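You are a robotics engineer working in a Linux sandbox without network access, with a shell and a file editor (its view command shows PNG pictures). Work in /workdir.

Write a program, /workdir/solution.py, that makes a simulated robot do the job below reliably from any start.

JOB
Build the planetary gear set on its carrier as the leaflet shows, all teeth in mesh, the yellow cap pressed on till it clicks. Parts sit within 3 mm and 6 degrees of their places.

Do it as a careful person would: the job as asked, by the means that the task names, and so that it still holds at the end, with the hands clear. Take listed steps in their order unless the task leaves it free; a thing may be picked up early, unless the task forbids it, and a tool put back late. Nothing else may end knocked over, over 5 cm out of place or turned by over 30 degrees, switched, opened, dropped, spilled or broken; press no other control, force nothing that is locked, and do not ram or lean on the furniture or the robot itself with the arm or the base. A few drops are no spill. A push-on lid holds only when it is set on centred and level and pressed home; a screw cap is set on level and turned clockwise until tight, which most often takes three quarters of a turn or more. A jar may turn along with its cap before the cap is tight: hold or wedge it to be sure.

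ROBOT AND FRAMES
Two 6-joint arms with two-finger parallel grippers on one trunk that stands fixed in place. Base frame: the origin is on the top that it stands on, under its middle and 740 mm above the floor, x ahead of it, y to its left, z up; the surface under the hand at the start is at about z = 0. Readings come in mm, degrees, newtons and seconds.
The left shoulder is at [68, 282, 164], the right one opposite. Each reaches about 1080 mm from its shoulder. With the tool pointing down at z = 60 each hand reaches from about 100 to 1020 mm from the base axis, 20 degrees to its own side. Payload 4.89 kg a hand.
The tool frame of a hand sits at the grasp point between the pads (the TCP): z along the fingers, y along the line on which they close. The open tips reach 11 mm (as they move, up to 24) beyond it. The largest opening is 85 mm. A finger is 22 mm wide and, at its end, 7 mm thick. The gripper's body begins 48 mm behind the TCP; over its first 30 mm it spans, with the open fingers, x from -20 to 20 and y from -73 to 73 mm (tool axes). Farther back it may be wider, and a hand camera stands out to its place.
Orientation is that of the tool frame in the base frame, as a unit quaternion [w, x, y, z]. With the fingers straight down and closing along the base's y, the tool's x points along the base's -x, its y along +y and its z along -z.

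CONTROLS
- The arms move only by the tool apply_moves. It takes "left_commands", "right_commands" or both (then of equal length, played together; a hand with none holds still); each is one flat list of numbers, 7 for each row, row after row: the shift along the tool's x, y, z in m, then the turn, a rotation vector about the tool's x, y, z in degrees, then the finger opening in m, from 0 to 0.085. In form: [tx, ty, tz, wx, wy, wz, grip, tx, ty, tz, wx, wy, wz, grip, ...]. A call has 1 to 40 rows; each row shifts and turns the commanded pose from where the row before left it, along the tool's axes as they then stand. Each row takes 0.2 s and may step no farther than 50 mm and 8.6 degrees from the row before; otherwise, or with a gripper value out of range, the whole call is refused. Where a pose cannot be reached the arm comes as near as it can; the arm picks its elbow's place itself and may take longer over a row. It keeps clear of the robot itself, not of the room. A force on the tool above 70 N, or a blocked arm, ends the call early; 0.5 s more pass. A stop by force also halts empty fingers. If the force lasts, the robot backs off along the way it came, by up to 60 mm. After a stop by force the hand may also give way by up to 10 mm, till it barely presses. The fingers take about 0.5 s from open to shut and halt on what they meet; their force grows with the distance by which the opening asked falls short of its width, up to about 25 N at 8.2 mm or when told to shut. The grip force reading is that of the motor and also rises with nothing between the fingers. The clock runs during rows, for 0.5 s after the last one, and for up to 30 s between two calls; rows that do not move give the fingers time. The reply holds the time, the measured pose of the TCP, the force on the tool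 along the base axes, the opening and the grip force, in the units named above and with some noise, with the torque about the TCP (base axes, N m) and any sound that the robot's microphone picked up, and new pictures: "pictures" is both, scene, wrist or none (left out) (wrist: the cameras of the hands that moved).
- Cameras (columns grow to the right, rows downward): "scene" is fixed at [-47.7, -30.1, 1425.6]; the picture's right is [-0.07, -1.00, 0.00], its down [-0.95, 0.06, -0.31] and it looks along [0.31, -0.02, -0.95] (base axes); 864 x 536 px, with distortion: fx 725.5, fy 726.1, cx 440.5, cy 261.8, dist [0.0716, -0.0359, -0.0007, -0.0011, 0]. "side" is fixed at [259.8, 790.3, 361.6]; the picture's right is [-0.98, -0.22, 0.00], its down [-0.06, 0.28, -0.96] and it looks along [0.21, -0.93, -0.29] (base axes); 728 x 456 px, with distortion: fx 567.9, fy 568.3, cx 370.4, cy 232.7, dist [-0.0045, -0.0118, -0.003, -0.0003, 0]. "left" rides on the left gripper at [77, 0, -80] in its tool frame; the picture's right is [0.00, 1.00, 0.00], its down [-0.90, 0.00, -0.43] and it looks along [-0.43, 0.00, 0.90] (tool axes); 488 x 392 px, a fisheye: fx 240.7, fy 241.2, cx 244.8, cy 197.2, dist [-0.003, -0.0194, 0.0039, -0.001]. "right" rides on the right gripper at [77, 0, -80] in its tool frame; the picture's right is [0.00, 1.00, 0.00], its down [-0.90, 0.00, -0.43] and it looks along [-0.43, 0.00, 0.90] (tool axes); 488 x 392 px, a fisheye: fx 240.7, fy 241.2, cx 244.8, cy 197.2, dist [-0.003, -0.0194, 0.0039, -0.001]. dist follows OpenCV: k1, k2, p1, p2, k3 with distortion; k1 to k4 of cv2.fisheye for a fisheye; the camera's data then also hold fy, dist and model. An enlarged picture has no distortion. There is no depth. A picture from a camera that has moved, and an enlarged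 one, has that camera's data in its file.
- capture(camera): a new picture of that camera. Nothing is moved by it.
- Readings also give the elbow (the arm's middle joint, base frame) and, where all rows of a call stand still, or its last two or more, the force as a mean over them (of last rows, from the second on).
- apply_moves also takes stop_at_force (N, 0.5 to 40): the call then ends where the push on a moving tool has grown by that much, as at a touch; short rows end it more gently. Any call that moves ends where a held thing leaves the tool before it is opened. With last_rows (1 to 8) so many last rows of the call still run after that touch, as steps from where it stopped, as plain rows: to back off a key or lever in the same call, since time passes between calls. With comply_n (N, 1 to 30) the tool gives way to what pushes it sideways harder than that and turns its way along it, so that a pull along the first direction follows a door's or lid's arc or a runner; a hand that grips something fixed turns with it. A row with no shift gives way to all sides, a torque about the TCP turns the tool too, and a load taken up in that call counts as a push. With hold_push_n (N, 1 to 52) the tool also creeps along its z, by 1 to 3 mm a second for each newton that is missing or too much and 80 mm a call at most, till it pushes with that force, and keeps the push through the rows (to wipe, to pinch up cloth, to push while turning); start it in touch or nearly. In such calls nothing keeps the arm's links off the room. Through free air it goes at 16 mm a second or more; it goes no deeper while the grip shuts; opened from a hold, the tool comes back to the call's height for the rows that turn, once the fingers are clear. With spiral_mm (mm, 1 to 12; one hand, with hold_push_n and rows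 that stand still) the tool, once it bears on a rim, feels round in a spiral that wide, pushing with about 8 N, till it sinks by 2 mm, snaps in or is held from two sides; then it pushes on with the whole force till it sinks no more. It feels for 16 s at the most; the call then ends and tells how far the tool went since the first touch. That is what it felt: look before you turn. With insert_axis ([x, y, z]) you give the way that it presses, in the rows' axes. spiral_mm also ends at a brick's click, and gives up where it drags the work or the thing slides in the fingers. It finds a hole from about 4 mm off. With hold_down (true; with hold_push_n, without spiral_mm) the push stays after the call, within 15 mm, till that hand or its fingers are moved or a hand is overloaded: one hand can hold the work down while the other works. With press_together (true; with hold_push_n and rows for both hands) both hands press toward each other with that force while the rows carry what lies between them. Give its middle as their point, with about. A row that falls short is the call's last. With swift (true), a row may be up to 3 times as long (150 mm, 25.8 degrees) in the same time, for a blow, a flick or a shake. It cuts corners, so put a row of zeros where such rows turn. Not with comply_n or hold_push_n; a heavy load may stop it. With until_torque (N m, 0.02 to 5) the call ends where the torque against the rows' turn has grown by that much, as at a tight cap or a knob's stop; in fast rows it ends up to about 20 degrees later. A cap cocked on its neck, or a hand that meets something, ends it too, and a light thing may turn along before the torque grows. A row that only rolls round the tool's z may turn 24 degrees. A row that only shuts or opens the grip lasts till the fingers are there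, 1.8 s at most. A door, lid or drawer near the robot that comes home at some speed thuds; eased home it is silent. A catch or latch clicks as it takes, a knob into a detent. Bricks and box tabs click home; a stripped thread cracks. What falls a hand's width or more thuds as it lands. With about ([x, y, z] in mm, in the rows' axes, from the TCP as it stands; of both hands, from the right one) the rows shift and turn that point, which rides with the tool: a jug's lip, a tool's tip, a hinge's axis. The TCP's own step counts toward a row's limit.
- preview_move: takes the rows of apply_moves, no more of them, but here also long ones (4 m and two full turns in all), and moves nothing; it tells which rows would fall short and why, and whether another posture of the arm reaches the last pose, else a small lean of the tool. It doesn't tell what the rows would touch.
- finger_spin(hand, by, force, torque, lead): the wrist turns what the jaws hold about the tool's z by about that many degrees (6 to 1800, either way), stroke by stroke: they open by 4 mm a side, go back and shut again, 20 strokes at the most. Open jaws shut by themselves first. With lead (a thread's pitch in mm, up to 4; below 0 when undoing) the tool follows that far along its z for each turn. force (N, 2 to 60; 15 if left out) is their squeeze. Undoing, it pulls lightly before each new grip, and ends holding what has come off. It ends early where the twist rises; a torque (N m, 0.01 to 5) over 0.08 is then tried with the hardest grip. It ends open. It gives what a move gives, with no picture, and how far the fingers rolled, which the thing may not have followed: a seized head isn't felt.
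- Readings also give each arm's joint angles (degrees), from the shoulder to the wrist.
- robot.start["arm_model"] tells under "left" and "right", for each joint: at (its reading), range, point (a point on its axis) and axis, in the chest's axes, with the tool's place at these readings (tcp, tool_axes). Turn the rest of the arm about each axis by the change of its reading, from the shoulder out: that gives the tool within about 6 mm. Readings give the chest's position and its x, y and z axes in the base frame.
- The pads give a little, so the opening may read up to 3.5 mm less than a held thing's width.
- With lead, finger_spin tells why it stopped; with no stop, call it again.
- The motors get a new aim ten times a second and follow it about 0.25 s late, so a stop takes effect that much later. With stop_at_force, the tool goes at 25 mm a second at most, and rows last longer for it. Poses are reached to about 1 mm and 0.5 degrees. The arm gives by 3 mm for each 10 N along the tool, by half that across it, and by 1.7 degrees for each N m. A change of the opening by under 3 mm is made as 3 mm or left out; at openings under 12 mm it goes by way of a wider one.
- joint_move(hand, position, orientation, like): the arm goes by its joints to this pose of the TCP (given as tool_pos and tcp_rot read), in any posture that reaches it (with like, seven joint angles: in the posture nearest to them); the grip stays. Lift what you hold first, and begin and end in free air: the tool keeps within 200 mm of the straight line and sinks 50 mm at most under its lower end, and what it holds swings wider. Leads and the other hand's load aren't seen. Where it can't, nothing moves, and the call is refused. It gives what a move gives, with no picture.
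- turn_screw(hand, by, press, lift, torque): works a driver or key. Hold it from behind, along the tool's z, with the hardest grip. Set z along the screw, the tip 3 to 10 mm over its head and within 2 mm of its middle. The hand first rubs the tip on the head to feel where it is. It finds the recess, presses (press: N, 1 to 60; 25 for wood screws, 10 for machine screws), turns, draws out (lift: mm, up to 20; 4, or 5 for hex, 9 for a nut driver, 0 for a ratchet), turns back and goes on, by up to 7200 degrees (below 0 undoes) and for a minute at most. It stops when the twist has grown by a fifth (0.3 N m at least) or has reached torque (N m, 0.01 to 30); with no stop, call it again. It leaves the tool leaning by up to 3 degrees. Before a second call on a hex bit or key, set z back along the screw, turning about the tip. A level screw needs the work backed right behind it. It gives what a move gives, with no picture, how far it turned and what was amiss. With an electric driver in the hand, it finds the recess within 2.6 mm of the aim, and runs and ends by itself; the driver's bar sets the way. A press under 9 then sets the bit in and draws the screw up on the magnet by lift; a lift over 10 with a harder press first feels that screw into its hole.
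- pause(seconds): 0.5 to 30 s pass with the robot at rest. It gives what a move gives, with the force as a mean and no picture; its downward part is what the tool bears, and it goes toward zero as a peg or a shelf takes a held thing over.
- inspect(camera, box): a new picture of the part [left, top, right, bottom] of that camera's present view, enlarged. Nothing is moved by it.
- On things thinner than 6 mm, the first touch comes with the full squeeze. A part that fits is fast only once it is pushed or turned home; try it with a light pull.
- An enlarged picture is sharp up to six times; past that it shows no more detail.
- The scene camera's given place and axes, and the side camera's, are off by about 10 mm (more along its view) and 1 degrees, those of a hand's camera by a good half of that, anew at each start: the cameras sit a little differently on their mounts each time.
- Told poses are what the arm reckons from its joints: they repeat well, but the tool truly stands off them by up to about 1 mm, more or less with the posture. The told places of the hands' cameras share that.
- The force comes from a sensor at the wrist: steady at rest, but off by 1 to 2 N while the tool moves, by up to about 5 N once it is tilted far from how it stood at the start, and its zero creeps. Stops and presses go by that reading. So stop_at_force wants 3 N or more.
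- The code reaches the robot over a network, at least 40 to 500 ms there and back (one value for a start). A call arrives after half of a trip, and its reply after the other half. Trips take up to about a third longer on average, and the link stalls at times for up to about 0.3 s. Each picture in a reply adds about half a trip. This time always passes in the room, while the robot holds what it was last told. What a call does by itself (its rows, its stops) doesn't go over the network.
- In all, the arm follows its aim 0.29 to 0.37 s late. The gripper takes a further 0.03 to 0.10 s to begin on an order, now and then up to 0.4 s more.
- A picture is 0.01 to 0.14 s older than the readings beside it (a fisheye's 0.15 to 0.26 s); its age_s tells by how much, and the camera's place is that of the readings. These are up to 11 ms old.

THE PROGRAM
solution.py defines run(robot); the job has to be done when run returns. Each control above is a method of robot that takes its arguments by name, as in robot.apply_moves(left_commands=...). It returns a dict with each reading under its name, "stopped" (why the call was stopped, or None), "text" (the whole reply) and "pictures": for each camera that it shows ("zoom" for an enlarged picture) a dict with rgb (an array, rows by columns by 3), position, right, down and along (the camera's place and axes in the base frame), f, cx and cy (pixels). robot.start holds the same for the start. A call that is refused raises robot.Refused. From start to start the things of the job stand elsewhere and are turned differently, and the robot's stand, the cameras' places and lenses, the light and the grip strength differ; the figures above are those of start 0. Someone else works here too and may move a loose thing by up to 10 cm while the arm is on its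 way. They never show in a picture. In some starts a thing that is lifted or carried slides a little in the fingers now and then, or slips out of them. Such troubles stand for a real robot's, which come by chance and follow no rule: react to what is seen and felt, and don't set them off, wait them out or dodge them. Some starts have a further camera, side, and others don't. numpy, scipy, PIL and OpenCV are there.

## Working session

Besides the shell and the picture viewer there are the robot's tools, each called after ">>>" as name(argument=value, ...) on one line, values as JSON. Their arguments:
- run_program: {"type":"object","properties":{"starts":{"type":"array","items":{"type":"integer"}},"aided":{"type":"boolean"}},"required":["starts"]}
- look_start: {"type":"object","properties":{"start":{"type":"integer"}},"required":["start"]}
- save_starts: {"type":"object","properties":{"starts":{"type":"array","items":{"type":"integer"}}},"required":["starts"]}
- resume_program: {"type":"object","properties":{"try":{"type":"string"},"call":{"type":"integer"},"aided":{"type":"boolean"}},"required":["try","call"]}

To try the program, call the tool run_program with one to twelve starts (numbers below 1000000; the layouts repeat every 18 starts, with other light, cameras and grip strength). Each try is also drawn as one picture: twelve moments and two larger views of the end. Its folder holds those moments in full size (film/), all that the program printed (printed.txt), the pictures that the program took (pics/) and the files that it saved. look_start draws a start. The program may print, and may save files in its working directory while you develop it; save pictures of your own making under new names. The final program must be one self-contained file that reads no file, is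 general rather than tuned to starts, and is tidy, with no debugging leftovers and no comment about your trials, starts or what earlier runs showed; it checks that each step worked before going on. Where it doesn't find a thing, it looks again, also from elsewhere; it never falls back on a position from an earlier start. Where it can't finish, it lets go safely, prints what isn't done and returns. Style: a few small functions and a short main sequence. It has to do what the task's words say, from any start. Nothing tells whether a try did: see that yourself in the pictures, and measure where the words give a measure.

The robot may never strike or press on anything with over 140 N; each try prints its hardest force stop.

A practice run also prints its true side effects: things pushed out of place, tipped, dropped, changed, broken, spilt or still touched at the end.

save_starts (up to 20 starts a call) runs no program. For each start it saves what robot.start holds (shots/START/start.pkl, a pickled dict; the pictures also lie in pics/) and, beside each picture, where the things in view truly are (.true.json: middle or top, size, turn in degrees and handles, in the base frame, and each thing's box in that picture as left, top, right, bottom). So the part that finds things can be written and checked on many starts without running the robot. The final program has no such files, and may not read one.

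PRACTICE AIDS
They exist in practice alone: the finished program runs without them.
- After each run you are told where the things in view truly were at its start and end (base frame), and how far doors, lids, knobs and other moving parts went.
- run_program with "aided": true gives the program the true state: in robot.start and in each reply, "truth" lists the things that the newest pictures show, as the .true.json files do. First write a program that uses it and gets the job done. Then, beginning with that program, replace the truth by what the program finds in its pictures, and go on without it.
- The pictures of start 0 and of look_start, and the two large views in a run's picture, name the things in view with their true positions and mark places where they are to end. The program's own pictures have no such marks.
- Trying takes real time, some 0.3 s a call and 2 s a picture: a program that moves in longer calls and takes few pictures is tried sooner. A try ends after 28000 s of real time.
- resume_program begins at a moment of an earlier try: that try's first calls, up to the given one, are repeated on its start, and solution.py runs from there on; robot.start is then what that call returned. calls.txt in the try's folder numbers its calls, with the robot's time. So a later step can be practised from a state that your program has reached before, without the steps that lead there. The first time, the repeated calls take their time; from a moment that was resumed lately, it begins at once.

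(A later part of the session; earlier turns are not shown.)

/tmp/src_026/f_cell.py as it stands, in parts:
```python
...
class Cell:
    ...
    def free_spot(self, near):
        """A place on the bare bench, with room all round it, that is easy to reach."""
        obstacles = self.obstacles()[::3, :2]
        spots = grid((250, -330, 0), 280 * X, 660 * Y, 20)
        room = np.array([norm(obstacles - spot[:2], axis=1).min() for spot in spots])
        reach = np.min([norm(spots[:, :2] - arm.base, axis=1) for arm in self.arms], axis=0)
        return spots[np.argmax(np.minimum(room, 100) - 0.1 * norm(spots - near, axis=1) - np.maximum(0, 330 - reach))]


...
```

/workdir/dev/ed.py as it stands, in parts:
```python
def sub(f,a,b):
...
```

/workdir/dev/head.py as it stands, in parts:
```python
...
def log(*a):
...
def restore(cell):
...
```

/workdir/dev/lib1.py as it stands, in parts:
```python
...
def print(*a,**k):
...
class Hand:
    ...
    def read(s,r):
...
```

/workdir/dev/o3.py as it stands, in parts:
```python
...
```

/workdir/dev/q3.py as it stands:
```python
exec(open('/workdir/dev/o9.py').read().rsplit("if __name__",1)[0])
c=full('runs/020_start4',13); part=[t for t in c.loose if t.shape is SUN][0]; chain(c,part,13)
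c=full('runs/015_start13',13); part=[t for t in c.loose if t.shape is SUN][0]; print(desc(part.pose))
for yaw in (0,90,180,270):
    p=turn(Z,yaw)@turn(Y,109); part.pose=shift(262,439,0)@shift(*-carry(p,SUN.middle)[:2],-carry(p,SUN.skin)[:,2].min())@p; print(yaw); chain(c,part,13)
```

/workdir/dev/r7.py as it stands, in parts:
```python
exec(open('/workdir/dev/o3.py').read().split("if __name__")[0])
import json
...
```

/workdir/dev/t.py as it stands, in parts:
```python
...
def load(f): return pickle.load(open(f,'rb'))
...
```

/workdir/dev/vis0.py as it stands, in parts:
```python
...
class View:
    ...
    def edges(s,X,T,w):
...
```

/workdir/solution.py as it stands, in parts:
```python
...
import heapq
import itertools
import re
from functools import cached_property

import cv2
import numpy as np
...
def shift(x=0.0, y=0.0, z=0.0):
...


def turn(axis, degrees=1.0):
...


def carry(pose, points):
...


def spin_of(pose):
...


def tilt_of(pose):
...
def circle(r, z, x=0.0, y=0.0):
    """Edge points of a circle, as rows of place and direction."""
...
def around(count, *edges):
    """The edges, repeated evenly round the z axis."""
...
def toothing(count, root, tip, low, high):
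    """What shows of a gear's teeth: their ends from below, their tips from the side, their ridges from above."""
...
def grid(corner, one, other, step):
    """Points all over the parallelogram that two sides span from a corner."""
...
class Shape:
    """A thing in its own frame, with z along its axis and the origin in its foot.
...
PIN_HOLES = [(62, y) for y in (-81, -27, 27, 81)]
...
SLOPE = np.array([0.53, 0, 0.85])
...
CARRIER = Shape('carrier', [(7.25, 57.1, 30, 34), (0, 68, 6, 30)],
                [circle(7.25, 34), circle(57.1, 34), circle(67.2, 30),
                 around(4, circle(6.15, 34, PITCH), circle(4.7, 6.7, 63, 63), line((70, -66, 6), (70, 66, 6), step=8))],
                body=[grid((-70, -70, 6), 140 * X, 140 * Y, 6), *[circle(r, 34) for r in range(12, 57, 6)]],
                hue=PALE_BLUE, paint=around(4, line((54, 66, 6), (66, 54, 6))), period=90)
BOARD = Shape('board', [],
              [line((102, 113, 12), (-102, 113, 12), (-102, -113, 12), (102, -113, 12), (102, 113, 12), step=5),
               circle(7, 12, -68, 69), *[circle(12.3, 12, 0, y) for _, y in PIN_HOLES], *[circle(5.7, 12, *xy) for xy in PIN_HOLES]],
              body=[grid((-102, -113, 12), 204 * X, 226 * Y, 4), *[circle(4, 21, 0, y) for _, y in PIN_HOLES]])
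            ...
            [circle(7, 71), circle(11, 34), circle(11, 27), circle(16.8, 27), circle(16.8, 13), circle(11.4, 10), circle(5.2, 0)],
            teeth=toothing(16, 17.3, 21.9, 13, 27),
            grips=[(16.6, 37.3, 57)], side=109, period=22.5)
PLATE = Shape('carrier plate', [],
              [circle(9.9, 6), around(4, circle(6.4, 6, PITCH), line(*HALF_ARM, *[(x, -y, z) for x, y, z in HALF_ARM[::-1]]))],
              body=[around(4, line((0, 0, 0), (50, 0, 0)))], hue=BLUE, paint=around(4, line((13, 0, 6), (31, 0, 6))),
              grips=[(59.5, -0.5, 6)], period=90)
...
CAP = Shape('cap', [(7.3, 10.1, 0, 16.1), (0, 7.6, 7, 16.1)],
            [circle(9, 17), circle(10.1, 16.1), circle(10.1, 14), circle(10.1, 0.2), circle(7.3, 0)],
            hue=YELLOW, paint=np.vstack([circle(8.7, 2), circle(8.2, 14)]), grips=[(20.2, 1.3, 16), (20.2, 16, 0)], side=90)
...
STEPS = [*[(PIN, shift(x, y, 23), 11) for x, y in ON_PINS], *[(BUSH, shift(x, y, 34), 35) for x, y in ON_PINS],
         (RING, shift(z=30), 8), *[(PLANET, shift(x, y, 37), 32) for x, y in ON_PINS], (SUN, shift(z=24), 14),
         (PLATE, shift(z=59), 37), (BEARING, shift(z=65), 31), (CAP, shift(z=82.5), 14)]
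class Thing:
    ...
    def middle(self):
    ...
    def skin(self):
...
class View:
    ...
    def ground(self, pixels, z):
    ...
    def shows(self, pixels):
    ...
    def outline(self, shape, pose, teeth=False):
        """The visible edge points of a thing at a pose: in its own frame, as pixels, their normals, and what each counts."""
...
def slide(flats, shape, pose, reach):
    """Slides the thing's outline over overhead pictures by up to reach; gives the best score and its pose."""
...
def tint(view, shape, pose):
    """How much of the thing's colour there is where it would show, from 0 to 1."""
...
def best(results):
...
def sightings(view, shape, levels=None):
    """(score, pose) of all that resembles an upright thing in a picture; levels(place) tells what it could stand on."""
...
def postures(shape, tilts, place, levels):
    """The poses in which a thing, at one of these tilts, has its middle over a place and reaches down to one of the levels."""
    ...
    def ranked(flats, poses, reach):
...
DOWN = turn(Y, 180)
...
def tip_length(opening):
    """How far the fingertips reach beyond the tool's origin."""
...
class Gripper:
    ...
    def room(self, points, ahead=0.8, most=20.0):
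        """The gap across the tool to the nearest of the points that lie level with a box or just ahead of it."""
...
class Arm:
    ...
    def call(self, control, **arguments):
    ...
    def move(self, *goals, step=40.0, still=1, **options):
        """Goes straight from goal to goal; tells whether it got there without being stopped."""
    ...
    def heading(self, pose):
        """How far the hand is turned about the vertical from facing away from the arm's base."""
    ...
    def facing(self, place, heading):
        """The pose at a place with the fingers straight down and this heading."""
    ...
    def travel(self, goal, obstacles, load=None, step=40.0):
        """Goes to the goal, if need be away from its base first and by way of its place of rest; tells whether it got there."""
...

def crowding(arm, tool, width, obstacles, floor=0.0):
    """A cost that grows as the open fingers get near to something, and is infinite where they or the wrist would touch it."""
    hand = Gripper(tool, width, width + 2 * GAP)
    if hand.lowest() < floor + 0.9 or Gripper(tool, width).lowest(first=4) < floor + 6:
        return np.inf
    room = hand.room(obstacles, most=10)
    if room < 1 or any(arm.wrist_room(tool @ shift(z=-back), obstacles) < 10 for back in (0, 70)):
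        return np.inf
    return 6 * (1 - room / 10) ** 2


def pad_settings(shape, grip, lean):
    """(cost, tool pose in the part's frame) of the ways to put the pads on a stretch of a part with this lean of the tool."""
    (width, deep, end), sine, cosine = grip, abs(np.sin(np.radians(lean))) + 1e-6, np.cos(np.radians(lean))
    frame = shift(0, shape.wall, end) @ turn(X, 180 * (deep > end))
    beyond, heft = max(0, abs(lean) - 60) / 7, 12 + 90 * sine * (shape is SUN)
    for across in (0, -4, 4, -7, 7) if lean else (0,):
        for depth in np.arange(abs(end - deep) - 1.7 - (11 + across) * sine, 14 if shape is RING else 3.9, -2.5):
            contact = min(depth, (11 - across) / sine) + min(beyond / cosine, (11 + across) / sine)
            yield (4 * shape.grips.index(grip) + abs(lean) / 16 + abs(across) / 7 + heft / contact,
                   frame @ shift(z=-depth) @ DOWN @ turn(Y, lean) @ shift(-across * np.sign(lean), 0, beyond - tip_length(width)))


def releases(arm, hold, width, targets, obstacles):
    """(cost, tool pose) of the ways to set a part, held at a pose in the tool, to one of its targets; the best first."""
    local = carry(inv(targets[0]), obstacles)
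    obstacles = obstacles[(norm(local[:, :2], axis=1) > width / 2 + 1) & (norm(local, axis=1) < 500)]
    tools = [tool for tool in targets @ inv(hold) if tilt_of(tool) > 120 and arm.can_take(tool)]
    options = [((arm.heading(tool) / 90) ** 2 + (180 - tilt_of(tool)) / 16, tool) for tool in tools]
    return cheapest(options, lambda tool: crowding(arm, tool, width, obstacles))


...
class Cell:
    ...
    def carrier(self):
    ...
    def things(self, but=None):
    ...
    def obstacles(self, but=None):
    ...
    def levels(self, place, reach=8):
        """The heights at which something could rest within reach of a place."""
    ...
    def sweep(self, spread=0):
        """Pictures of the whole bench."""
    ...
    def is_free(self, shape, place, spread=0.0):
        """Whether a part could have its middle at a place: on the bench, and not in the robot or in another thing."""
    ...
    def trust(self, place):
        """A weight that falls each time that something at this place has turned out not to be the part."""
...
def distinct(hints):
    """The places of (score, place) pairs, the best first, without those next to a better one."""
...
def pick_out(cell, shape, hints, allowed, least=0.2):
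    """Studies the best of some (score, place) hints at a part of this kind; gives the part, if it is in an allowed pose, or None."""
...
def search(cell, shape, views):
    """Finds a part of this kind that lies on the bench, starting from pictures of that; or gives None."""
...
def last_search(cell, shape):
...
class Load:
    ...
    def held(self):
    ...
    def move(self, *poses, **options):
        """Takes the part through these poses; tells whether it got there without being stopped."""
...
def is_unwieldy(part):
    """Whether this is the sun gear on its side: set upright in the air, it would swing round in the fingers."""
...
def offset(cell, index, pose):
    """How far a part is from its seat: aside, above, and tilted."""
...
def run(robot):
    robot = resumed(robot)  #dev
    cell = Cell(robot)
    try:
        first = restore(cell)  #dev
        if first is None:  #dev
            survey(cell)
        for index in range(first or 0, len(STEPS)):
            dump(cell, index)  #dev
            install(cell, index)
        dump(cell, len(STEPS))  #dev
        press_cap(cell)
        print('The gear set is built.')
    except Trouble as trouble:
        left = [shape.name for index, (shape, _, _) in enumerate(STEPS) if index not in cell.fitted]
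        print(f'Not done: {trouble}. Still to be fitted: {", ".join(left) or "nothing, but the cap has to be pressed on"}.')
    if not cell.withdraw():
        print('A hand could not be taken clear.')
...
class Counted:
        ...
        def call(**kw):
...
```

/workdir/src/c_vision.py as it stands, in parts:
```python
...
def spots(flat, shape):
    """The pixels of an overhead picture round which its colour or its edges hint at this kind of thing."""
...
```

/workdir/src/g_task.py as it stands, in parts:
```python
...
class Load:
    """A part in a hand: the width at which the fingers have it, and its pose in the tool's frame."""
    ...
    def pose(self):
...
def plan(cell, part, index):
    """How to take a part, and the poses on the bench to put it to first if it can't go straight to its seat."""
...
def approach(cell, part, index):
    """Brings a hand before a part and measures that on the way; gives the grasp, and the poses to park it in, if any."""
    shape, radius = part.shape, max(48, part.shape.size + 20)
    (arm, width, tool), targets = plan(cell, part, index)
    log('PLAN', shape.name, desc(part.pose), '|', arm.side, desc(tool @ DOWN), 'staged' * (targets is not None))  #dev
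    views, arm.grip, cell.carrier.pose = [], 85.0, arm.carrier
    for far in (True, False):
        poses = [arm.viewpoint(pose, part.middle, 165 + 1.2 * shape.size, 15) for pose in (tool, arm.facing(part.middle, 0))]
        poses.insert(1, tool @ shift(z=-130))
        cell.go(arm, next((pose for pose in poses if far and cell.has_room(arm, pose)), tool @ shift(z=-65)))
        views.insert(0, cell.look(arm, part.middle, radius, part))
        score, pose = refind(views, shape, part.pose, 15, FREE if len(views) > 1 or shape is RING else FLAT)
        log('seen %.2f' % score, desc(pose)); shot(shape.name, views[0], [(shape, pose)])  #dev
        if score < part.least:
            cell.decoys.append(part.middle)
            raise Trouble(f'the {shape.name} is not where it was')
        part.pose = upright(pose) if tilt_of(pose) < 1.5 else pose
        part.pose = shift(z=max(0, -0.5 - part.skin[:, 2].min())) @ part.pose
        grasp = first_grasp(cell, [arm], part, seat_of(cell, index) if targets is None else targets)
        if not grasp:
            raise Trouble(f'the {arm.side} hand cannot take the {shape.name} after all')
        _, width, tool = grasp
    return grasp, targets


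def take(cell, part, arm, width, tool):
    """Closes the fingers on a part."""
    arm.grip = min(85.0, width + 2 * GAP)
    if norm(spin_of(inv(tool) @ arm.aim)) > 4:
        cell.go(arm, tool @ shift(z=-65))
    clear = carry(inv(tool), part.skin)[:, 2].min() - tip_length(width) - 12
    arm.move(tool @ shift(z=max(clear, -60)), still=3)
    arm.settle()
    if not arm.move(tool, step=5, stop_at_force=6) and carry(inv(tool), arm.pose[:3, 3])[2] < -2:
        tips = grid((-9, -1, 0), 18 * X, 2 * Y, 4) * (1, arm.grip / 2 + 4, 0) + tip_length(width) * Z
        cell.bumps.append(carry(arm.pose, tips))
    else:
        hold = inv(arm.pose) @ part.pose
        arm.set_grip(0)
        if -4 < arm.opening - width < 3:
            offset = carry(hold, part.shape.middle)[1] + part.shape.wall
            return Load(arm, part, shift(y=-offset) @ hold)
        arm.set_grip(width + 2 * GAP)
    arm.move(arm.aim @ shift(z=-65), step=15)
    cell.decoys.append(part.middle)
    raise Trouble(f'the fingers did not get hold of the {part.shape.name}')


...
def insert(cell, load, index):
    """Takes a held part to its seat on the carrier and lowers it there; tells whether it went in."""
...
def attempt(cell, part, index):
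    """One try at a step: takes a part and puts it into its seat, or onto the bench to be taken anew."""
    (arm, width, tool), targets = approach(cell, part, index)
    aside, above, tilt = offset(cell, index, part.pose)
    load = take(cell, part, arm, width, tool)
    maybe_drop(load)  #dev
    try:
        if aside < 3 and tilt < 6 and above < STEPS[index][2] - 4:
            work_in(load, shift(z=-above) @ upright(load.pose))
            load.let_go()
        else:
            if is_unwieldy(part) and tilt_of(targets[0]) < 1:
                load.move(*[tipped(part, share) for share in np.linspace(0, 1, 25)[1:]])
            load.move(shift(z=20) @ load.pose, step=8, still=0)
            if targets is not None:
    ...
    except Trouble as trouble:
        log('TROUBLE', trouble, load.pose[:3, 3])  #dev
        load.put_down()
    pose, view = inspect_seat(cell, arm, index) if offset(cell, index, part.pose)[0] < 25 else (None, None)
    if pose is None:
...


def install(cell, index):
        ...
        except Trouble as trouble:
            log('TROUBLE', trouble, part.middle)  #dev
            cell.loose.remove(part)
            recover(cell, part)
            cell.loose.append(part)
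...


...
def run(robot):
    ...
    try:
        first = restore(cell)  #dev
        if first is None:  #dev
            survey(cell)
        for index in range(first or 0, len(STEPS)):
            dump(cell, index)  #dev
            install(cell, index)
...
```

```bash
cd /workdir && cat > /tmp/e.py <<'E'
import sys; sys.path.insert(0,'/workdir/dev')
from ed import sub
sub('g_task.py','''        first = restore(cell)  #dev
        if first is None:  #dev
            survey(cell)
        for index in range(first or 0, len(STEPS)):
''','''        survey(cell)
        for index in range(len(STEPS)):
''')
sub('g_task.py','''        log('TROUBLE', trouble, load.pose[:3, 3])  #dev
''','''        log('TROUBLE', trouble, load.pose[:3, 3])  #dev
        print(f'Setback: {trouble}.')
''')
sub('g_task.py','''            log('TROUBLE', trouble, part.middle)  #dev
''','''            log('TROUBLE', trouble, part.middle)  #dev
            print(f'Looking again: {trouble}.')
''')
E
python3 /tmp/e.py
cat >> dev/head.py <<'E'
_survey = survey
def survey(cell):
    if restore(cell) is None: _survey(cell)
E
cat > final.sh <<'E'
#!/bin/bash
# final build: the sources without their development lines
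cd /workdir; cat src/[a-z]_*.py | grep -v '#dev$' > solution.py; python3 -m py_compile solution.py
E
chmod +x final.sh; ./final.sh; for f in src/*.py; do grep -v '#dev$' $f | awk -v f=$f 'length>120{print length": "$0}'; done
```

```text
133:     ends = [((root, 1.8, low), (tip, 0.7, low)), ((tip, 0.6, low + 1), (tip, 0.6, high - 1)), ((root, 0.6, high), (tip, 0.25, high))]
126:     def __init__(self, name, drums, edges, teeth=(), body=(), hue=None, paint=None, grips=(), wall=0, side=None, period=None):
133:                circle(7, 12, -68, 69), *[circle(12.3, 12, 0, y) for _, y in PIN_HOLES], *[circle(5.7, 12, *xy) for xy in PIN_HOLES]],
126:                 body=[grid(-220 * Y, 440 * Y, 305 * SLOPE, 9), *[grid(220 * s * Y, 305 * SLOPE, 30 * X, 12) for s in (-1, 1)],
129: SUN = Shape('sun gear', [(0, 6, 1, 10), (0, 11.4, 10, 13), (0, 16.8, 13, 27), (0, 11, 27, 34), (0, 8.3, 34, 57), (0, 7, 57, 71)],
130:             [circle(7, 71), circle(11, 34), circle(11, 27), circle(16.8, 27), circle(16.8, 13), circle(11.4, 10), circle(5.2, 0)],
127:               [circle(9.9, 6), around(4, circle(6.4, 6, PITCH), line(*HALF_ARM, *[(x, -y, z) for x, y, z in HALF_ARM[::-1]]))],
124:             hue=YELLOW, paint=np.vstack([circle(8.7, 2), circle(8.2, 14)]), grips=[(20.2, 1.3, 16), (20.2, 16, 0)], side=90)
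125:         """The direction of the edges as a doubled angle: of length 1 on an edge, 0 off it. Colour counts more than shade."""
129:         return self.overhead((corners.min(axis=0) + corners.max(axis=0)) / 2, min(np.ptp(corners, axis=0).max() / 2, 330), scale)
134:         """Notes where the picture differs from an earlier one of the place, and how much with new edges there is round each pixel."""
133:         self.changed = (np.maximum(tone - cv2.dilate(old, None), cv2.erode(old, None) - tone).max(axis=2) > 9) & before.shows(pixels)
125:         """The visible edge points of a thing at a pose: in its own frame, as pixels, their normals, and what each counts."""
123:         peak = (((here >= after) & (here > before)) * np.minimum(here, 20) * np.exp(-1.4 * (steps / reach) ** 2)).argmax(1)
121:         offset = steps[peak] + np.clip(0.25 * (before - after) / np.minimum(before - 2 * here + after, -1e-6), -0.5, 0.5)
128:         window = cv2.warpAffine(flat.flow, np.c_[np.eye(2), margin - corner], tuple(size + 2 * margin), flags=cv2.INTER_NEAREST)
127:     """(score, place) of whatever stands out from the bench, by this colour or else by its edges, and is none of the things."""
130:         for level in [0] if shape.size > 60 else [0, 10] if shape is PLATE else levels(flat.ground(pixel, shape.height / 2))[-3:]:
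127:     """The poses in which a thing, at one of these tilts, has its middle over a place and reaches down to one of the levels."""
127:         found = sorted((slide(flats, shape, pose, reach) for pose in poses), key=lambda f: -f[0] * tint(flats[0], shape, f[1]))
121:         for rough in itertools.islice(ranked(coarse, postures(shape, tilts, place, levels), 14 + shape.size / 2), count):
131:             for pose in itertools.islice(ranked(fine, [shift(z=z) @ rough @ swing for swing in swings for z in (-3, 0, 4)], 6), 1):
141:     coarse, fine = ([view.overhead(place, shape.size + 50, np.clip(pixels / shape.size, 0.5, 1.8)) for view in views] for pixels in (28, 60))
127:         local = local[(abs(local[:, :2]) < 160).all(axis=1) & (local[:, 2] < (self.centres + self.halves)[:, 2].max() + ahead)]
126:         return {self.side + '_commands': [float(v) for s in steps for v in (*s[:3, 3] / 1000, *spin_of(s), self.grip / 1000)]}
129:         zoom = self.call('inspect', camera=self.side, box=[int(v) for v in (*middle - half, *middle + half)])['pictures']['zoom']
123:         """The gap between the three wrist joints and the bench, the obstacles or the shoulder, with the tool at a pose."""
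121:             poses.append(self.facing(place, np.interp(t, (0, 1), headings)) @ turn(leans[0] + t * (leans[1] - leans[0])))
142:             if all(hand.lowest() > 15 and hand.room(obstacles, ahead=10) > 6 and self.wrist_room(hand.pose, obstacles) > 0 for hand in hands):
128:         """Goes to the goal, if need be away from its base first and by way of its place of rest; tells whether it got there."""
126:     """A cost that grows as the open fingers get near to something, and is infinite where they or the wrist would touch it."""
126:     """(cost, tool pose in the part's frame) of the ways to put the pads on a stretch of a part with this lean of the tool."""
130:                    frame @ shift(z=-depth) @ DOWN @ turn(Y, lean) @ shift(-across * np.sign(lean), 0, beyond - tip_length(width)))
121:     """(cost, tool pose) of the ways to set a part, held at a pose in the tool, to one of its targets; the best first."""
130:     settings = {(grip, lean): found for grip in shape.grips for lean in leans if (found := list(pad_settings(shape, grip, lean)))}
124:                     cost = (180 - tilt_of(rough)) / 16 + (arm.heading(rough) / 90) ** 2 + norm(pose[:2, 3] - arm.base) / 100
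132:         tops = [12.0 * (abs(carry(inv(self.fixtures[BOARD].pose), place)[:2]) < BOARD.edges[:, :2].max(axis=0) + side * reach).all()
133:         return all([arm.travel(arm.rest, self.obstacles()) for arm in self.arms if arm is not but and norm(arm.aim - arm.rest) > 10])
121:         """Whether a hand can get to a pose and away from it, along the tool and straight up, with something to spare."""
124:         """Moves one hand to a pose, with the other out of its way; a held part rides at its hold, the heavy ring slowly."""
128:         places = [(470 + spread, 440 + spread), (460 + spread, 130 - spread), (150 - spread, 110 + spread), (180, 380 + spread)]
127:         """(score, shape, pose) of all that resembles a missing part of these kinds that stands upright, the clearest first."""
121:                  for score, pose in sightings(view, shape, self.levels) if score > 0.2 and self.is_possible(shape, pose)]
129:     """Improves on a camera's mount and on the carrier's pose, from pictures of that; gives both, and how many pictures agree."""
132:     marks = [(view, *mounted(view, mount).outline(CARRIER, pose)[:2]) for view, (score, pose) in zip(views, fits) if score >= least]
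145:         score, pose = best([(0, None)] + [(sum(max(0.1, slide([flat], shape, pose, 15)[0]) - 0.1 for flat in flats), pose) for _, pose in found])
124:             cell.loose.append(search(cell, shape, views) or search(cell, shape, cell.sweep(70)) or last_search(cell, shape))
133:     """Studies the best of some (score, place) hints at a part of this kind; gives the part, if it is in an allowed pose, or None."""
121:     places = distinct([(score * cell.trust(place), place) for score, place in hints if cell.is_free(shape, place, 0.25)])
127:     """(score, place) of whatever has turned up on the bench or on the carrier, from compared pictures, the carrier's first."""
124:     above = np.vstack([grid((-70, -70, z), 140 * X, 140 * Y, 4) for z in range(38, min(100, 39 + 6 * len(cell.fitted)), 8)])
121:     """Finds a part that was lost sight of: where it lay at first, by what has changed since then, or by a new search."""
135:     found = (not moved and pick_out(cell, shape, [(1, origin.middle)], is_at_origin, least=0.3) or pick_out(cell, shape, hints, is_new)
131:             self.arm.move(shift(z=-4 - carry(self.pose, self.part.shape.skin)[:, 2].min()) @ self.arm.aim, step=3, stop_at_force=4)
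128:     """Sets of poses on the bare bench for a part: upright, on its side and handy to be set upright, or else turned as it is."""
127:     if not is_unwieldy(part) or part.skin[:, 2].min() < 3 and all(norm(part.middle[:2] - arm.base) > 280 for arm in cell.arms):
121:     """Brings a hand before a part and measures that on the way; gives the grasp, and the poses to park it in, if any."""
125:         poses = [arm.viewpoint(pose, part.middle, 165 + 1.2 * shape.size, 15) for pose in (tool, arm.facing(part.middle, 0))]
125:     """Carries a part to this high over the best of its targets and measures it in the fingers; gives that target, if any."""
126:             ring = [shift(radius * np.cos(a), radius * np.sin(a)) @ centre @ turn(Z, twist * np.sin(1.5 * a)) for a in angles]
121:     """Puts a held part down on the bench: in one of the planned poses, or in another one, or else just as it is held."""
134:     """Looks from two sides for the part of a step on the axis of its seat; gives its pose there, or None, and a picture of it all."""
130:         if shape is part.shape and index not in cell.fitted and aside < 3.5 and above < (9 if shape is CAP else 2.5) and tilt < 5:
124:         print(f'Not done: {trouble}. Still to be fitted: {", ".join(left) or "nothing, but the cap has to be pressed on"}.')
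```

```bash
cd /workdir && cp solution.py /tmp/before.py && cat > /tmp/e.py <<'E'
import glob
files={f:open(f).read() for f in glob.glob('/workdir/src/*.py')}
def rep(a,b):
    hit=[f for f,t in files.items() if a in t]
    assert len(hit)==1 and files[hit[0]].count(a)==1,(a,hit)
    files[hit[0]]=files[hit[0]].replace(a,b)
def brk(a,b,n):
    rep(a+' '+b,a+'\n'+' '*n+b)
brk("(tip, 0.6, high - 1)),","((root, 0.6, high)",12)
brk("paint=None,","grips=(), wall=0",17)
brk("for _, y in PIN_HOLES],","*[circle(5.7, 12, *xy)",15)
brk("305 * SLOPE, 9),","*[grid(220 * s * Y, 305",22)
rep("SUN = Shape('sun gear', [(0, 6, 1, 10), (0, 11.4, 10, 13), (0, 16.8, 13, 27), (0, 11, 27, 34), (0, 8.3, 34, 57), (0, 7, 57, 71)],",
    "SUN = Shape('sun gear', [(0, 6, 1, 10), (0, 11.4, 10, 13), (0, 16.8, 13, 27),\n                         (0, 11, 27, 34), (0, 8.3, 34, 57), (0, 7, 57, 71)],")
brk("circle(16.8, 27), circle(16.8, 13),","circle(11.4, 10)",13)
rep("teeth=toothing(16, 17.3, 21.9, 13, 27),\n            grips","teeth=toothing(16, 17.3, 21.9, 13, 27), grips")
brk("[circle(9.9, 6),","around(4, circle(6.4",15)
brk("circle(8.2, 14)]),","grips=[(20.2",12)
rep("The direction of the edges as a doubled angle: of length 1 on an edge, 0 off it. Colour counts more than shade.","The edges' direction as a doubled angle, of length 1 on an edge and 0 off it; colour counts most.")
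brk("corners.max(axis=0)) / 2,","min(np.ptp",29)
rep("Notes where the picture differs from an earlier one of the place, and how much with new edges there is round each pixel.","Notes where the picture differs from an earlier one of the place, and where it has new edges.")
rep("        self.changed = (np.maximum(tone - cv2.dilate(old, None), cv2.erode(old, None) - tone).max(axis=2) > 9) & before.shows(pixels)\n",
    "        change = np.maximum(tone - cv2.dilate(old, None), cv2.erode(old, None) - tone).max(axis=2)\n        self.changed = (change > 9) & before.shows(pixels)\n")
rep("The visible edge points of a thing at a pose: in its own frame, as pixels, their normals, and what each counts.","The visible edge points of a thing at a pose: in its own frame, as pixels, their normals and their weight.")
rep("        peak = (((here >= after) & (here > before)) * np.minimum(here, 20) * np.exp(-1.4 * (steps / reach) ** 2)).argmax(1)\n",
    "        crests = (here >= after) & (here > before)\n        peak = (crests * np.minimum(here, 20) * np.exp(-1.4 * (steps / reach) ** 2)).argmax(1)\n")
rep("        offset = steps[peak] + np.clip(0.25 * (before - after) / np.minimum(before - 2 * here + after, -1e-6), -0.5, 0.5)\n        edges = pixels + offset[:, None] * normals\n",
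    "        fine = np.clip(0.25 * (before - after) / np.minimum(before - 2 * here + after, -1e-6), -0.5, 0.5)\n        edges = pixels + (steps[peak] + fine)[:, None] * normals\n")
brk("tuple(size + 2 * margin),","flags=cv2",32)
rep("(score, place) of whatever stands out from the bench, by this colour or else by its edges, and is none of the things.","(score, place) of whatever stands out from the bench, by this colour or its edges, and is none of the things.")
rep("        for level in [0] if shape.size > 60 else [0, 10] if shape is PLATE else levels(flat.ground(pixel, shape.height / 2))[-3:]:\n",
    "        place = flat.ground(pixel, shape.height / 2)\n        for level in [0] if shape.size > 60 else [0, 10] if shape is PLATE else levels(place)[-3:]:\n")
rep("The poses in which a thing, at one of these tilts, has its middle over a place and reaches down to one of the levels.","The poses in which a thing, at one of these tilts, has its middle over a place and rests on one of the levels.")
rep("""        found = sorted((slide(flats, shape, pose, reach) for pose in poses), key=lambda f: -f[0] * tint(flats[0], shape, f[1]))
""","""        found = [slide(flats, shape, pose, reach) for pose in poses]
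        found.sort(key=lambda result: -result[0] * tint(flats[0], shape, result[1]))
""")
rep("""        for rough in itertools.islice(ranked(coarse, postures(shape, tilts, place, levels), 14 + shape.size / 2), count):
            for pose in itertools.islice(ranked(fine, [shift(z=z) @ rough @ swing for swing in swings for z in (-3, 0, 4)], 6), 1):
""","""        for rough in islice(ranked(coarse, postures(shape, tilts, place, levels), 14 + shape.size / 2), count):
            for pose in islice(ranked(fine, [shift(z=z) @ rough @ s for s in swings for z in (-3, 0, 4)], 6), 1):
""")
brk("for view in views]","for pixels in (28, 60))",20)
rep("        local = local[(abs(local[:, :2]) < 160).all(axis=1) & (local[:, 2] < (self.centres + self.halves)[:, 2].max() + ahead)]\n",
    "        front = (self.centres + self.halves)[:, 2].max() + ahead\n        local = local[(abs(local[:, :2]) < 160).all(axis=1) & (local[:, 2] < front)]\n")
rep("        return {self.side + '_commands': [float(v) for s in steps for v in (*s[:3, 3] / 1000, *spin_of(s), self.grip / 1000)]}\n",
    "        numbers = [float(v) for s in steps for v in (*s[:3, 3] / 1000, *spin_of(s), self.grip / 1000)]\n        return {self.side + '_commands': numbers}\n")
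rep("        zoom = self.call('inspect', camera=self.side, box=[int(v) for v in (*middle - half, *middle + half)])['pictures']['zoom']\n",
    "        box = [int(v) for v in (*middle - half, *middle + half)]\n        zoom = self.call('inspect', camera=self.side, box=box)['pictures']['zoom']\n")
rep("The gap between the three wrist joints and the bench, the obstacles or the shoulder, with the tool at a pose.","The gap between the wrist's joints and the bench, the obstacles or the shoulder, with the tool at a pose.")
rep("            poses.append(self.facing(place, np.interp(t, (0, 1), headings)) @ turn(leans[0] + t * (leans[1] - leans[0])))\n",
    "            lean = turn(leans[0] + t * (leans[1] - leans[0]))\n            poses.append(self.facing(place, np.interp(t, (0, 1), headings)) @ lean)\n")
brk("hand.room(obstacles, ahead=10) > 6","and self.wrist_room",19)
rep("Goes to the goal, if need be away from its base first and by way of its place of rest; tells whether it got there.","Goes to the goal, if need be by way of its place of rest; tells whether it got there.")
rep("A cost that grows as the open fingers get near to something, and is infinite where they or the wrist would touch it.","A cost that grows as the open fingers get near to something; infinite where they or the wrist would touch it.")
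rep("(cost, tool pose in the part's frame) of the ways to put the pads on a stretch of a part with this lean of the tool.","(cost, tool pose in the part's frame) of the ways to put the pads on a stretch of a part, at this lean.")
rep("""            yield (4 * shape.grips.index(grip) + abs(lean) / 16 + abs(across) / 7 + heft / contact,
                   frame @ shift(z=-depth) @ DOWN @ turn(Y, lean) @ shift(-across * np.sign(lean), 0, beyond - tip_length(width)))
""","""            cost = 4 * shape.grips.index(grip) + abs(lean) / 16 + abs(across) / 7 + heft / contact
            tips = frame @ shift(z=-depth) @ DOWN @ turn(Y, lean)
            yield cost, tips @ shift(-across * np.sign(lean), 0, beyond - tip_length(width))
""")
rep("(cost, tool pose) of the ways to set a part, held at a pose in the tool, to one of its targets; the best first.","(cost, tool pose) of the ways to set a held part to one of its targets; the best first.")
brk("for lean in leans","if (found := list(",16)
rep("""                    cost = (180 - tilt_of(rough)) / 16 + (arm.heading(rough) / 90) ** 2 + norm(pose[:2, 3] - arm.base) / 100
""","""                    cost = awkwardness(arm, rough) + norm(pose[:2, 3] - arm.base) / 100
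""")
rep("""    options = [((arm.heading(tool) / 90) ** 2 + (180 - tilt_of(tool)) / 16, tool) for tool in tools]
""","""    options = [(awkwardness(arm, tool), tool) for tool in tools]
""")
rep('''def crowding(''','''def awkwardness(arm, tool):
    """A cost that grows as the hand is turned from facing outward with its fingers down."""
    return (arm.heading(tool) / 90) ** 2 + (180 - tilt_of(tool)) / 16


def crowding(''')
rep("""        tops = [12.0 * (abs(carry(inv(self.fixtures[BOARD].pose), place)[:2]) < BOARD.edges[:, :2].max(axis=0) + side * reach).all()
                for side in (-1, 1)]
""","""        beyond = abs(carry(inv(self.fixtures[BOARD].pose), place)[:2]) - BOARD.edges[:, :2].max(axis=0)
        tops = [12.0 * (beyond < side * reach).all() for side in (-1, 1)]
""")
rep("""        return all([arm.travel(arm.rest, self.obstacles()) for arm in self.arms if arm is not but and norm(arm.aim - arm.rest) > 10])
""","""        away = [arm for arm in self.arms if arm is not but and norm(arm.aim - arm.rest) > 10]
        return all([arm.travel(arm.rest, self.obstacles()) for arm in away])
""")
rep("Whether a hand can get to a pose and away from it, along the tool and straight up, with something to spare.","Whether a hand can get to a pose and away from it, along the tool and straight up, with some to spare.")
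rep("Moves one hand to a pose, with the other out of its way; a held part rides at its hold, the heavy ring slowly.","Moves one hand, and the part that it holds, to a pose, with the other hand out of its way.")
brk("(460 + spread, 130 - spread),","(150 - spread",18)
rep("(score, shape, pose) of all that resembles a missing part of these kinds that stands upright, the clearest first.","(score, shape, pose) of all that resembles a missing, upright part of these kinds; the clearest first.")
brk("for score, pose in sightings(view, shape, self.levels)","if score > 0.2 and",17)
rep("Improves on a camera's mount and on the carrier's pose, from pictures of that; gives both, and how many pictures agree.","Improves on a camera's mount and on the carrier's pose; gives both, and how many of the pictures agree.")
brk("outline(CARRIER, pose)[:2])","for view, (score, pose)",13)
rep("""        score, pose = best([(0, None)] + [(sum(max(0.1, slide([flat], shape, pose, 15)[0]) - 0.1 for flat in flats), pose) for _, pose in found])
""","""        votes = [(sum(max(0, slide([flat], shape, pose, 15)[0] - 0.1) for flat in flats), pose) for _, pose in found]
        score, pose = best([(0, None), *votes])
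""")
rep("""            cell.loose.append(search(cell, shape, views) or search(cell, shape, cell.sweep(70)) or last_search(cell, shape))
""","""            part = search(cell, shape, views) or search(cell, shape, cell.sweep(70)) or last_search(cell, shape)
            cell.loose.append(part)
""")
rep("Studies the best of some (score, place) hints at a part of this kind; gives the part, if it is in an allowed pose, or None.","Studies the best of some (score, place) hints; gives a part of this kind in an allowed pose, or None.")
rep("""    places = distinct([(score * cell.trust(place), place) for score, place in hints if cell.is_free(shape, place, 0.25)])
""","""    places = distinct([(score * cell.trust(place), place) for score, place in hints
                       if cell.is_free(shape, place, 0.25)])
""")
rep("(score, place) of whatever has turned up on the bench or on the carrier, from compared pictures, the carrier's first.","(score, place) of whatever has turned up on the bench or on the carrier, which the first picture shows.")
rep("""    above = np.vstack([grid((-70, -70, z), 140 * X, 140 * Y, 4) for z in range(38, min(100, 39 + 6 * len(cell.fitted)), 8)])
    above = carry(cell.carrier.pose, above)
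""","""    heights = range(38, min(100, 39 + 6 * len(cell.fitted)), 8)
    above = carry(cell.carrier.pose, np.vstack([grid((-70, -70, z), 140 * X, 140 * Y, 4) for z in heights]))
""")
rep("Finds a part that was lost sight of: where it lay at first, by what has changed since then, or by a new search.","Finds a lost part: where it lay at first, by what has changed since then, or by a new search.")
rep("""is_at_origin, least=0.3) or pick_out(cell, shape, hints, is_new)
             or search(cell, shape, cell.sweep(70)) or pick_out(cell, shape, hints, is_new) or last_search(cell, shape))
""","""is_at_origin, least=0.3)
             or pick_out(cell, shape, hints, is_new) or search(cell, shape, cell.sweep(70))
             or pick_out(cell, shape, hints, is_new) or last_search(cell, shape))
""")
rep("""            self.arm.move(shift(z=-4 - carry(self.pose, self.part.shape.skin)[:, 2].min()) @ self.arm.aim, step=3, stop_at_force=4)
""","""            height = carry(self.pose, self.part.shape.skin)[:, 2].min()
            self.arm.move(shift(z=-4 - height) @ self.arm.aim, step=3, stop_at_force=4)
""")
rep("Sets of poses on the bare bench for a part: upright, on its side and handy to be set upright, or else turned as it is.","Sets of poses on the bare bench for a part: upright, on its side and handy to be set upright, or as it is.")
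rep("""    if not is_unwieldy(part) or part.skin[:, 2].min() < 3 and all(norm(part.middle[:2] - arm.base) > 280 for arm in cell.arms):
""","""    in_the_open = part.skin[:, 2].min() < 3 and all(norm(part.middle[:2] - arm.base) > 280 for arm in cell.arms)
    if in_the_open or not is_unwieldy(part):
""")
rep("Brings a hand before a part and measures that on the way; gives the grasp, and the poses to park it in, if any.","Brings a hand before a part and measures that on the way; gives the grasp, and any poses to park it in.")
brk("165 + 1.2 * shape.size, 15)","for pose in (tool",17)
rep("Carries a part to this high over the best of its targets and measures it in the fingers; gives that target, if any.","Carries a part to this high over its best target and measures it in the fingers; gives the target, or None.")
rep("""            ring = [shift(radius * np.cos(a), radius * np.sin(a)) @ centre @ turn(Z, twist * np.sin(1.5 * a)) for a in angles]
            load.move(*ring, centre,""","""            loops = [shift(radius * np.cos(a), radius * np.sin(a)) @ centre @ turn(Z, twist * np.sin(1.5 * a))
                     for a in angles]
            load.move(*loops, centre,""")
rep("Puts a held part down on the bench: in one of the planned poses, or in another one, or else just as it is held.","Puts a held part down on the bench: in a planned pose, or in another one, or else just as it is held.")
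rep("Looks from two sides for the part of a step on the axis of its seat; gives its pose there, or None, and a picture of it all.","Looks from two sides for a step's part on the axis of its seat; gives its pose or None, and a picture.")
rep("""        if shape is part.shape and index not in cell.fitted and aside < 3.5 and above < (9 if shape is CAP else 2.5) and tilt < 5:
""","""        seated = aside < 3.5 and above < (9 if shape is CAP else 2.5) and tilt < 5
        if seated and shape is part.shape and index not in cell.fitted:
""")
rep("""        left = [shape.name for index, (shape, _, _) in enumerate(STEPS) if index not in cell.fitted]
        print(f'Not done: {trouble}. Still to be fitted: {", ".join(left) or "nothing, but the cap has to be pressed on"}.')
""","""        left = [f'fit a {shape.name}' for index, (shape, _, _) in enumerate(STEPS) if index not in cell.fitted]
        print(f'Not done: {trouble}. Still to do: {", ".join([*left, "press the cap on"])}.')
""")
rep("import itertools\nimport re\nfrom functools import cached_property\n","import re\nfrom functools import cached_property\nfrom itertools import chain, islice, product\n")
for f,t in files.items():
    open(f,'w').write(t.replace('itertools.',''))
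E
python3 /tmp/e.py && ./final.sh && awk 'length>120{print length": "$0}' solution.py; wc -l solution.py; grep -n 'chain\b' dev/*.py | head
```

```text
1524 solution.py
dev/o9.py:9:def chain(c,part,i):
dev/o9.py:19:    c=full('runs/017_start4',13); part=[t for t in c.loose if t.shape is SUN][0]; chain(c,part,13)
dev/o9.py:25:                print(sh.name,tl,yaw); chain(c,part,i)
dev/q3.py:2:c=full('runs/020_start4',13); part=[t for t in c.loose if t.shape is SUN][0]; chain(c,part,13)
dev/q3.py:5:    p=turn(Z,yaw)@turn(Y,109); part.pose=shift(262,439,0)@shift(*-carry(p,SUN.middle)[:2],-carry(p,SUN.skin)[:,2].min())@p; print(yaw); chain(c,part,13)
```

```bash
cd /workdir && sed -i 's/\bchain(c,/chainx(c,/g' dev/o9.py dev/q3.py && cat > dev/lint.py <<'E'
import ast, builtins, collections, symtable
src=open('/workdir/solution.py').read(); tree=ast.parse(src)
loads=collections.Counter(n.id for n in ast.walk(tree) if isinstance(n,ast.Name) and isinstance(n.ctx,ast.Load))
attrs=collections.Counter(n.attr for n in ast.walk(tree) if isinstance(n,ast.Attribute) and isinstance(n.ctx,ast.Load))
top=symtable.symtable(src,'s','exec'); G={s.get_name() for s in top.get_symbols() if s.is_assigned() or s.is_imported() or s.is_namespace()}
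print('unused globals',[g for g in G if not loads[g] and g!='run'])
print('unused attrs',{n.attr for n in ast.walk(tree) if isinstance(n,ast.Attribute) and isinstance(n.ctx,ast.Store) and not attrs[n.attr]})
print('unused methods',[f.name for c in tree.body if isinstance(c,ast.ClassDef) for f in c.body if isinstance(f,ast.FunctionDef) and not attrs[f.name] and f.name!='__init__'])
def walk(t):
    for s in t.get_symbols():
        n=s.get_name()
        if s.is_global() and s.is_referenced() and n not in G and not hasattr(builtins,n): print('undefined',t.get_name(),n)
        if t.get_type()=='function' and s.is_local() and n in G: print('shadows',t.get_name(),n)
    for c in t.get_children(): walk(c)
walk(top)
for f in ast.walk(tree):
    if isinstance(f,ast.FunctionDef):
        L={n.id for n in ast.walk(f) if isinstance(n,ast.Name) and isinstance(n.ctx,ast.Load)}
        S={n.id for n in ast.walk(f) if isinstance(n,ast.Name) and isinstance(n.ctx,ast.Store)}|{a.arg for a in f.args.args}|{h.name for h in ast.walk(f) if isinstance(h,ast.ExceptHandler) and h.name}
        if S-L-{'_','self'}: print('unused local',f.name,S-L-{'_','self'})
E
python3 dev/lint.py; diff <(python3 -c "import ast;print(ast.unparse(ast.parse(open('/tmp/before.py').read())))") <(python3 -c "import ast;print(ast.unparse(ast.parse(open('solution.py').read())))") | grep -v '"""' | grep -c '^[<>]'; grep -n '#' solution.py
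```

```text
unused globals ['_']
unused attrs set()
unused methods []
shadows shift x
shadows shift y
shadows shift z
shadows circle r
shadows circle z
shadows circle x
shadows circle y
shadows toothing s
shadows __init__ _
shadows __init__ r
shadows __init__ z
shadows seen_from _
shadows seen_from r
shadows seen_from z
shadows contains x
shadows contains y
shadows contains z
shadows contains r
shadows __init__ shape
shadows ground z
shadows outline shape
shadows tinted s
shadows slide shape
shadows slide _
shadows phase shape
shadows fit shape
shadows fit _
shadows support shape
shadows support _
shadows standing shape
shadows tint shape
shadows spots shape
shadows patches x
shadows patches y
shadows guess shape
shadows guess _
shadows sightings shape
shadows refind shape
shadows refind _
shadows postures shape
shadows any_way shape
shadows any_way x
shadows any_way y
shadows genexpr _
shadows candidates s
shadows candidates z
shadows __init__ x
shadows __init__ y
shadows __init__ s
shadows hides s
shadows rows s
shadows look x
shadows look y
shadows look z
shadows pad_settings shape
shadows grasps shape
shadows genexpr _
shadows sweep x
shadows sweep y
shadows is_free shape
shadows is_free x
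shadows is_free y
shadows is_free _
shadows is_possible shape
shadows missing shape
shadows candidates shape
shadows clearness shape
shadows adopt shape
shadows free_spot spots
shadows genexpr z
shadows genexpr _
shadows genexpr _
shadows find_fixtures shape
shadows find_fixtures y
shadows find_fixtures _
shadows distinct _
shadows survey shape
shadows survey x
shadows survey y
shadows survey z
shadows study shape
shadows pick_out shape
shadows likenesses shape
shadows likenesses _
shadows search shape
shadows last_search shape
shadows news z
shadows recover shape
shadows measure shape
shadows slips shape
shadows seat_of shape
shadows seat_of _
shadows parkings shape
shadows approach shape
shadows approach _
shadows take offset
shadows bring _
shadows genexpr _
shadows insert _
shadows insert z
shadows inspect_seat shape
shadows genexpr z
shadows check_in shape
shadows check_in _
shadows install shape
shadows install _
shadows run shape
shadows run _
unused local approach {'width'}
90
22:# ---------------------------------------------------------------- poses
67:# ---------------------------------------------------------------- models of the things
70:# Colours: the hue, how far it may be off, and the least saturation.
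166:WALL = grid((195, -900, 0), 1800 * Y, 700 * Z, 30)  # behind the foot of the leaflet
216:# The leaflet's steps: the part, its place on the carrier, and how high over that it first meets the others.
242:# ---------------------------------------------------------------- pictures
578:# ---------------------------------------------------------------- the arms
767:# ---------------------------------------------------------------- choosing how to hold a part
848:# ---------------------------------------------------------------- keeping track of the work place
1153:# ---------------------------------------------------------------- handling one part
1231:    if shape is RING:  # It is let go just over its seat, since the inner finger would meet the carrier.
```

```bash
cd /workdir && cat > /tmp/e.py <<'E'
import sys; sys.path.insert(0,'/workdir/dev')
from ed import sub
sub('g_task.py','''            offset = carry(hold, part.shape.middle)[1] + part.shape.wall
            return Load(arm, part, shift(y=-offset) @ hold)''','''            aside = carry(hold, part.shape.middle)[1] + part.shape.wall
            return Load(arm, part, shift(y=-aside) @ hold)''')
sub('g_task.py',"    (arm, width, tool), targets = plan(cell, part, index)","    (arm, _, tool), targets = plan(cell, part, index)")
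sub('g_task.py',"        _, width, tool = grasp\n","        tool = grasp[2]\n")
sub('f_cell.py','''        spots = grid((250, -330, 0), 280 * X, 660 * Y, 20)
        room = np.array([norm(obstacles - spot[:2], axis=1).min() for spot in spots])
        reach = np.min([norm(spots[:, :2] - arm.base, axis=1) for arm in self.arms], axis=0)
        return spots[np.argmax(np.minimum(room, 100) - 0.1 * norm(spots - near, axis=1) - np.maximum(0, 330 - reach))]''','''        places = grid((250, -330, 0), 280 * X, 660 * Y, 20)
        room = np.array([norm(obstacles - place[:2], axis=1).min() for place in places])
        reach = np.min([norm(places[:, :2] - arm.base, axis=1) for arm in self.arms], axis=0)
        merit = np.minimum(room, 100) - 0.1 * norm(places - near, axis=1) - np.maximum(0, 330 - reach)
        return places[np.argmax(merit)]''')
E
python3 /tmp/e.py && ./final.sh && python3 dev/lint.py | grep -v 'shadows .* \([xyzrs_]\|shape\)$'; rm -rf /tmp/src_027; cp -r src /tmp/src_027
```

```text
unused globals ['_']
unused attrs set()
unused methods []
```

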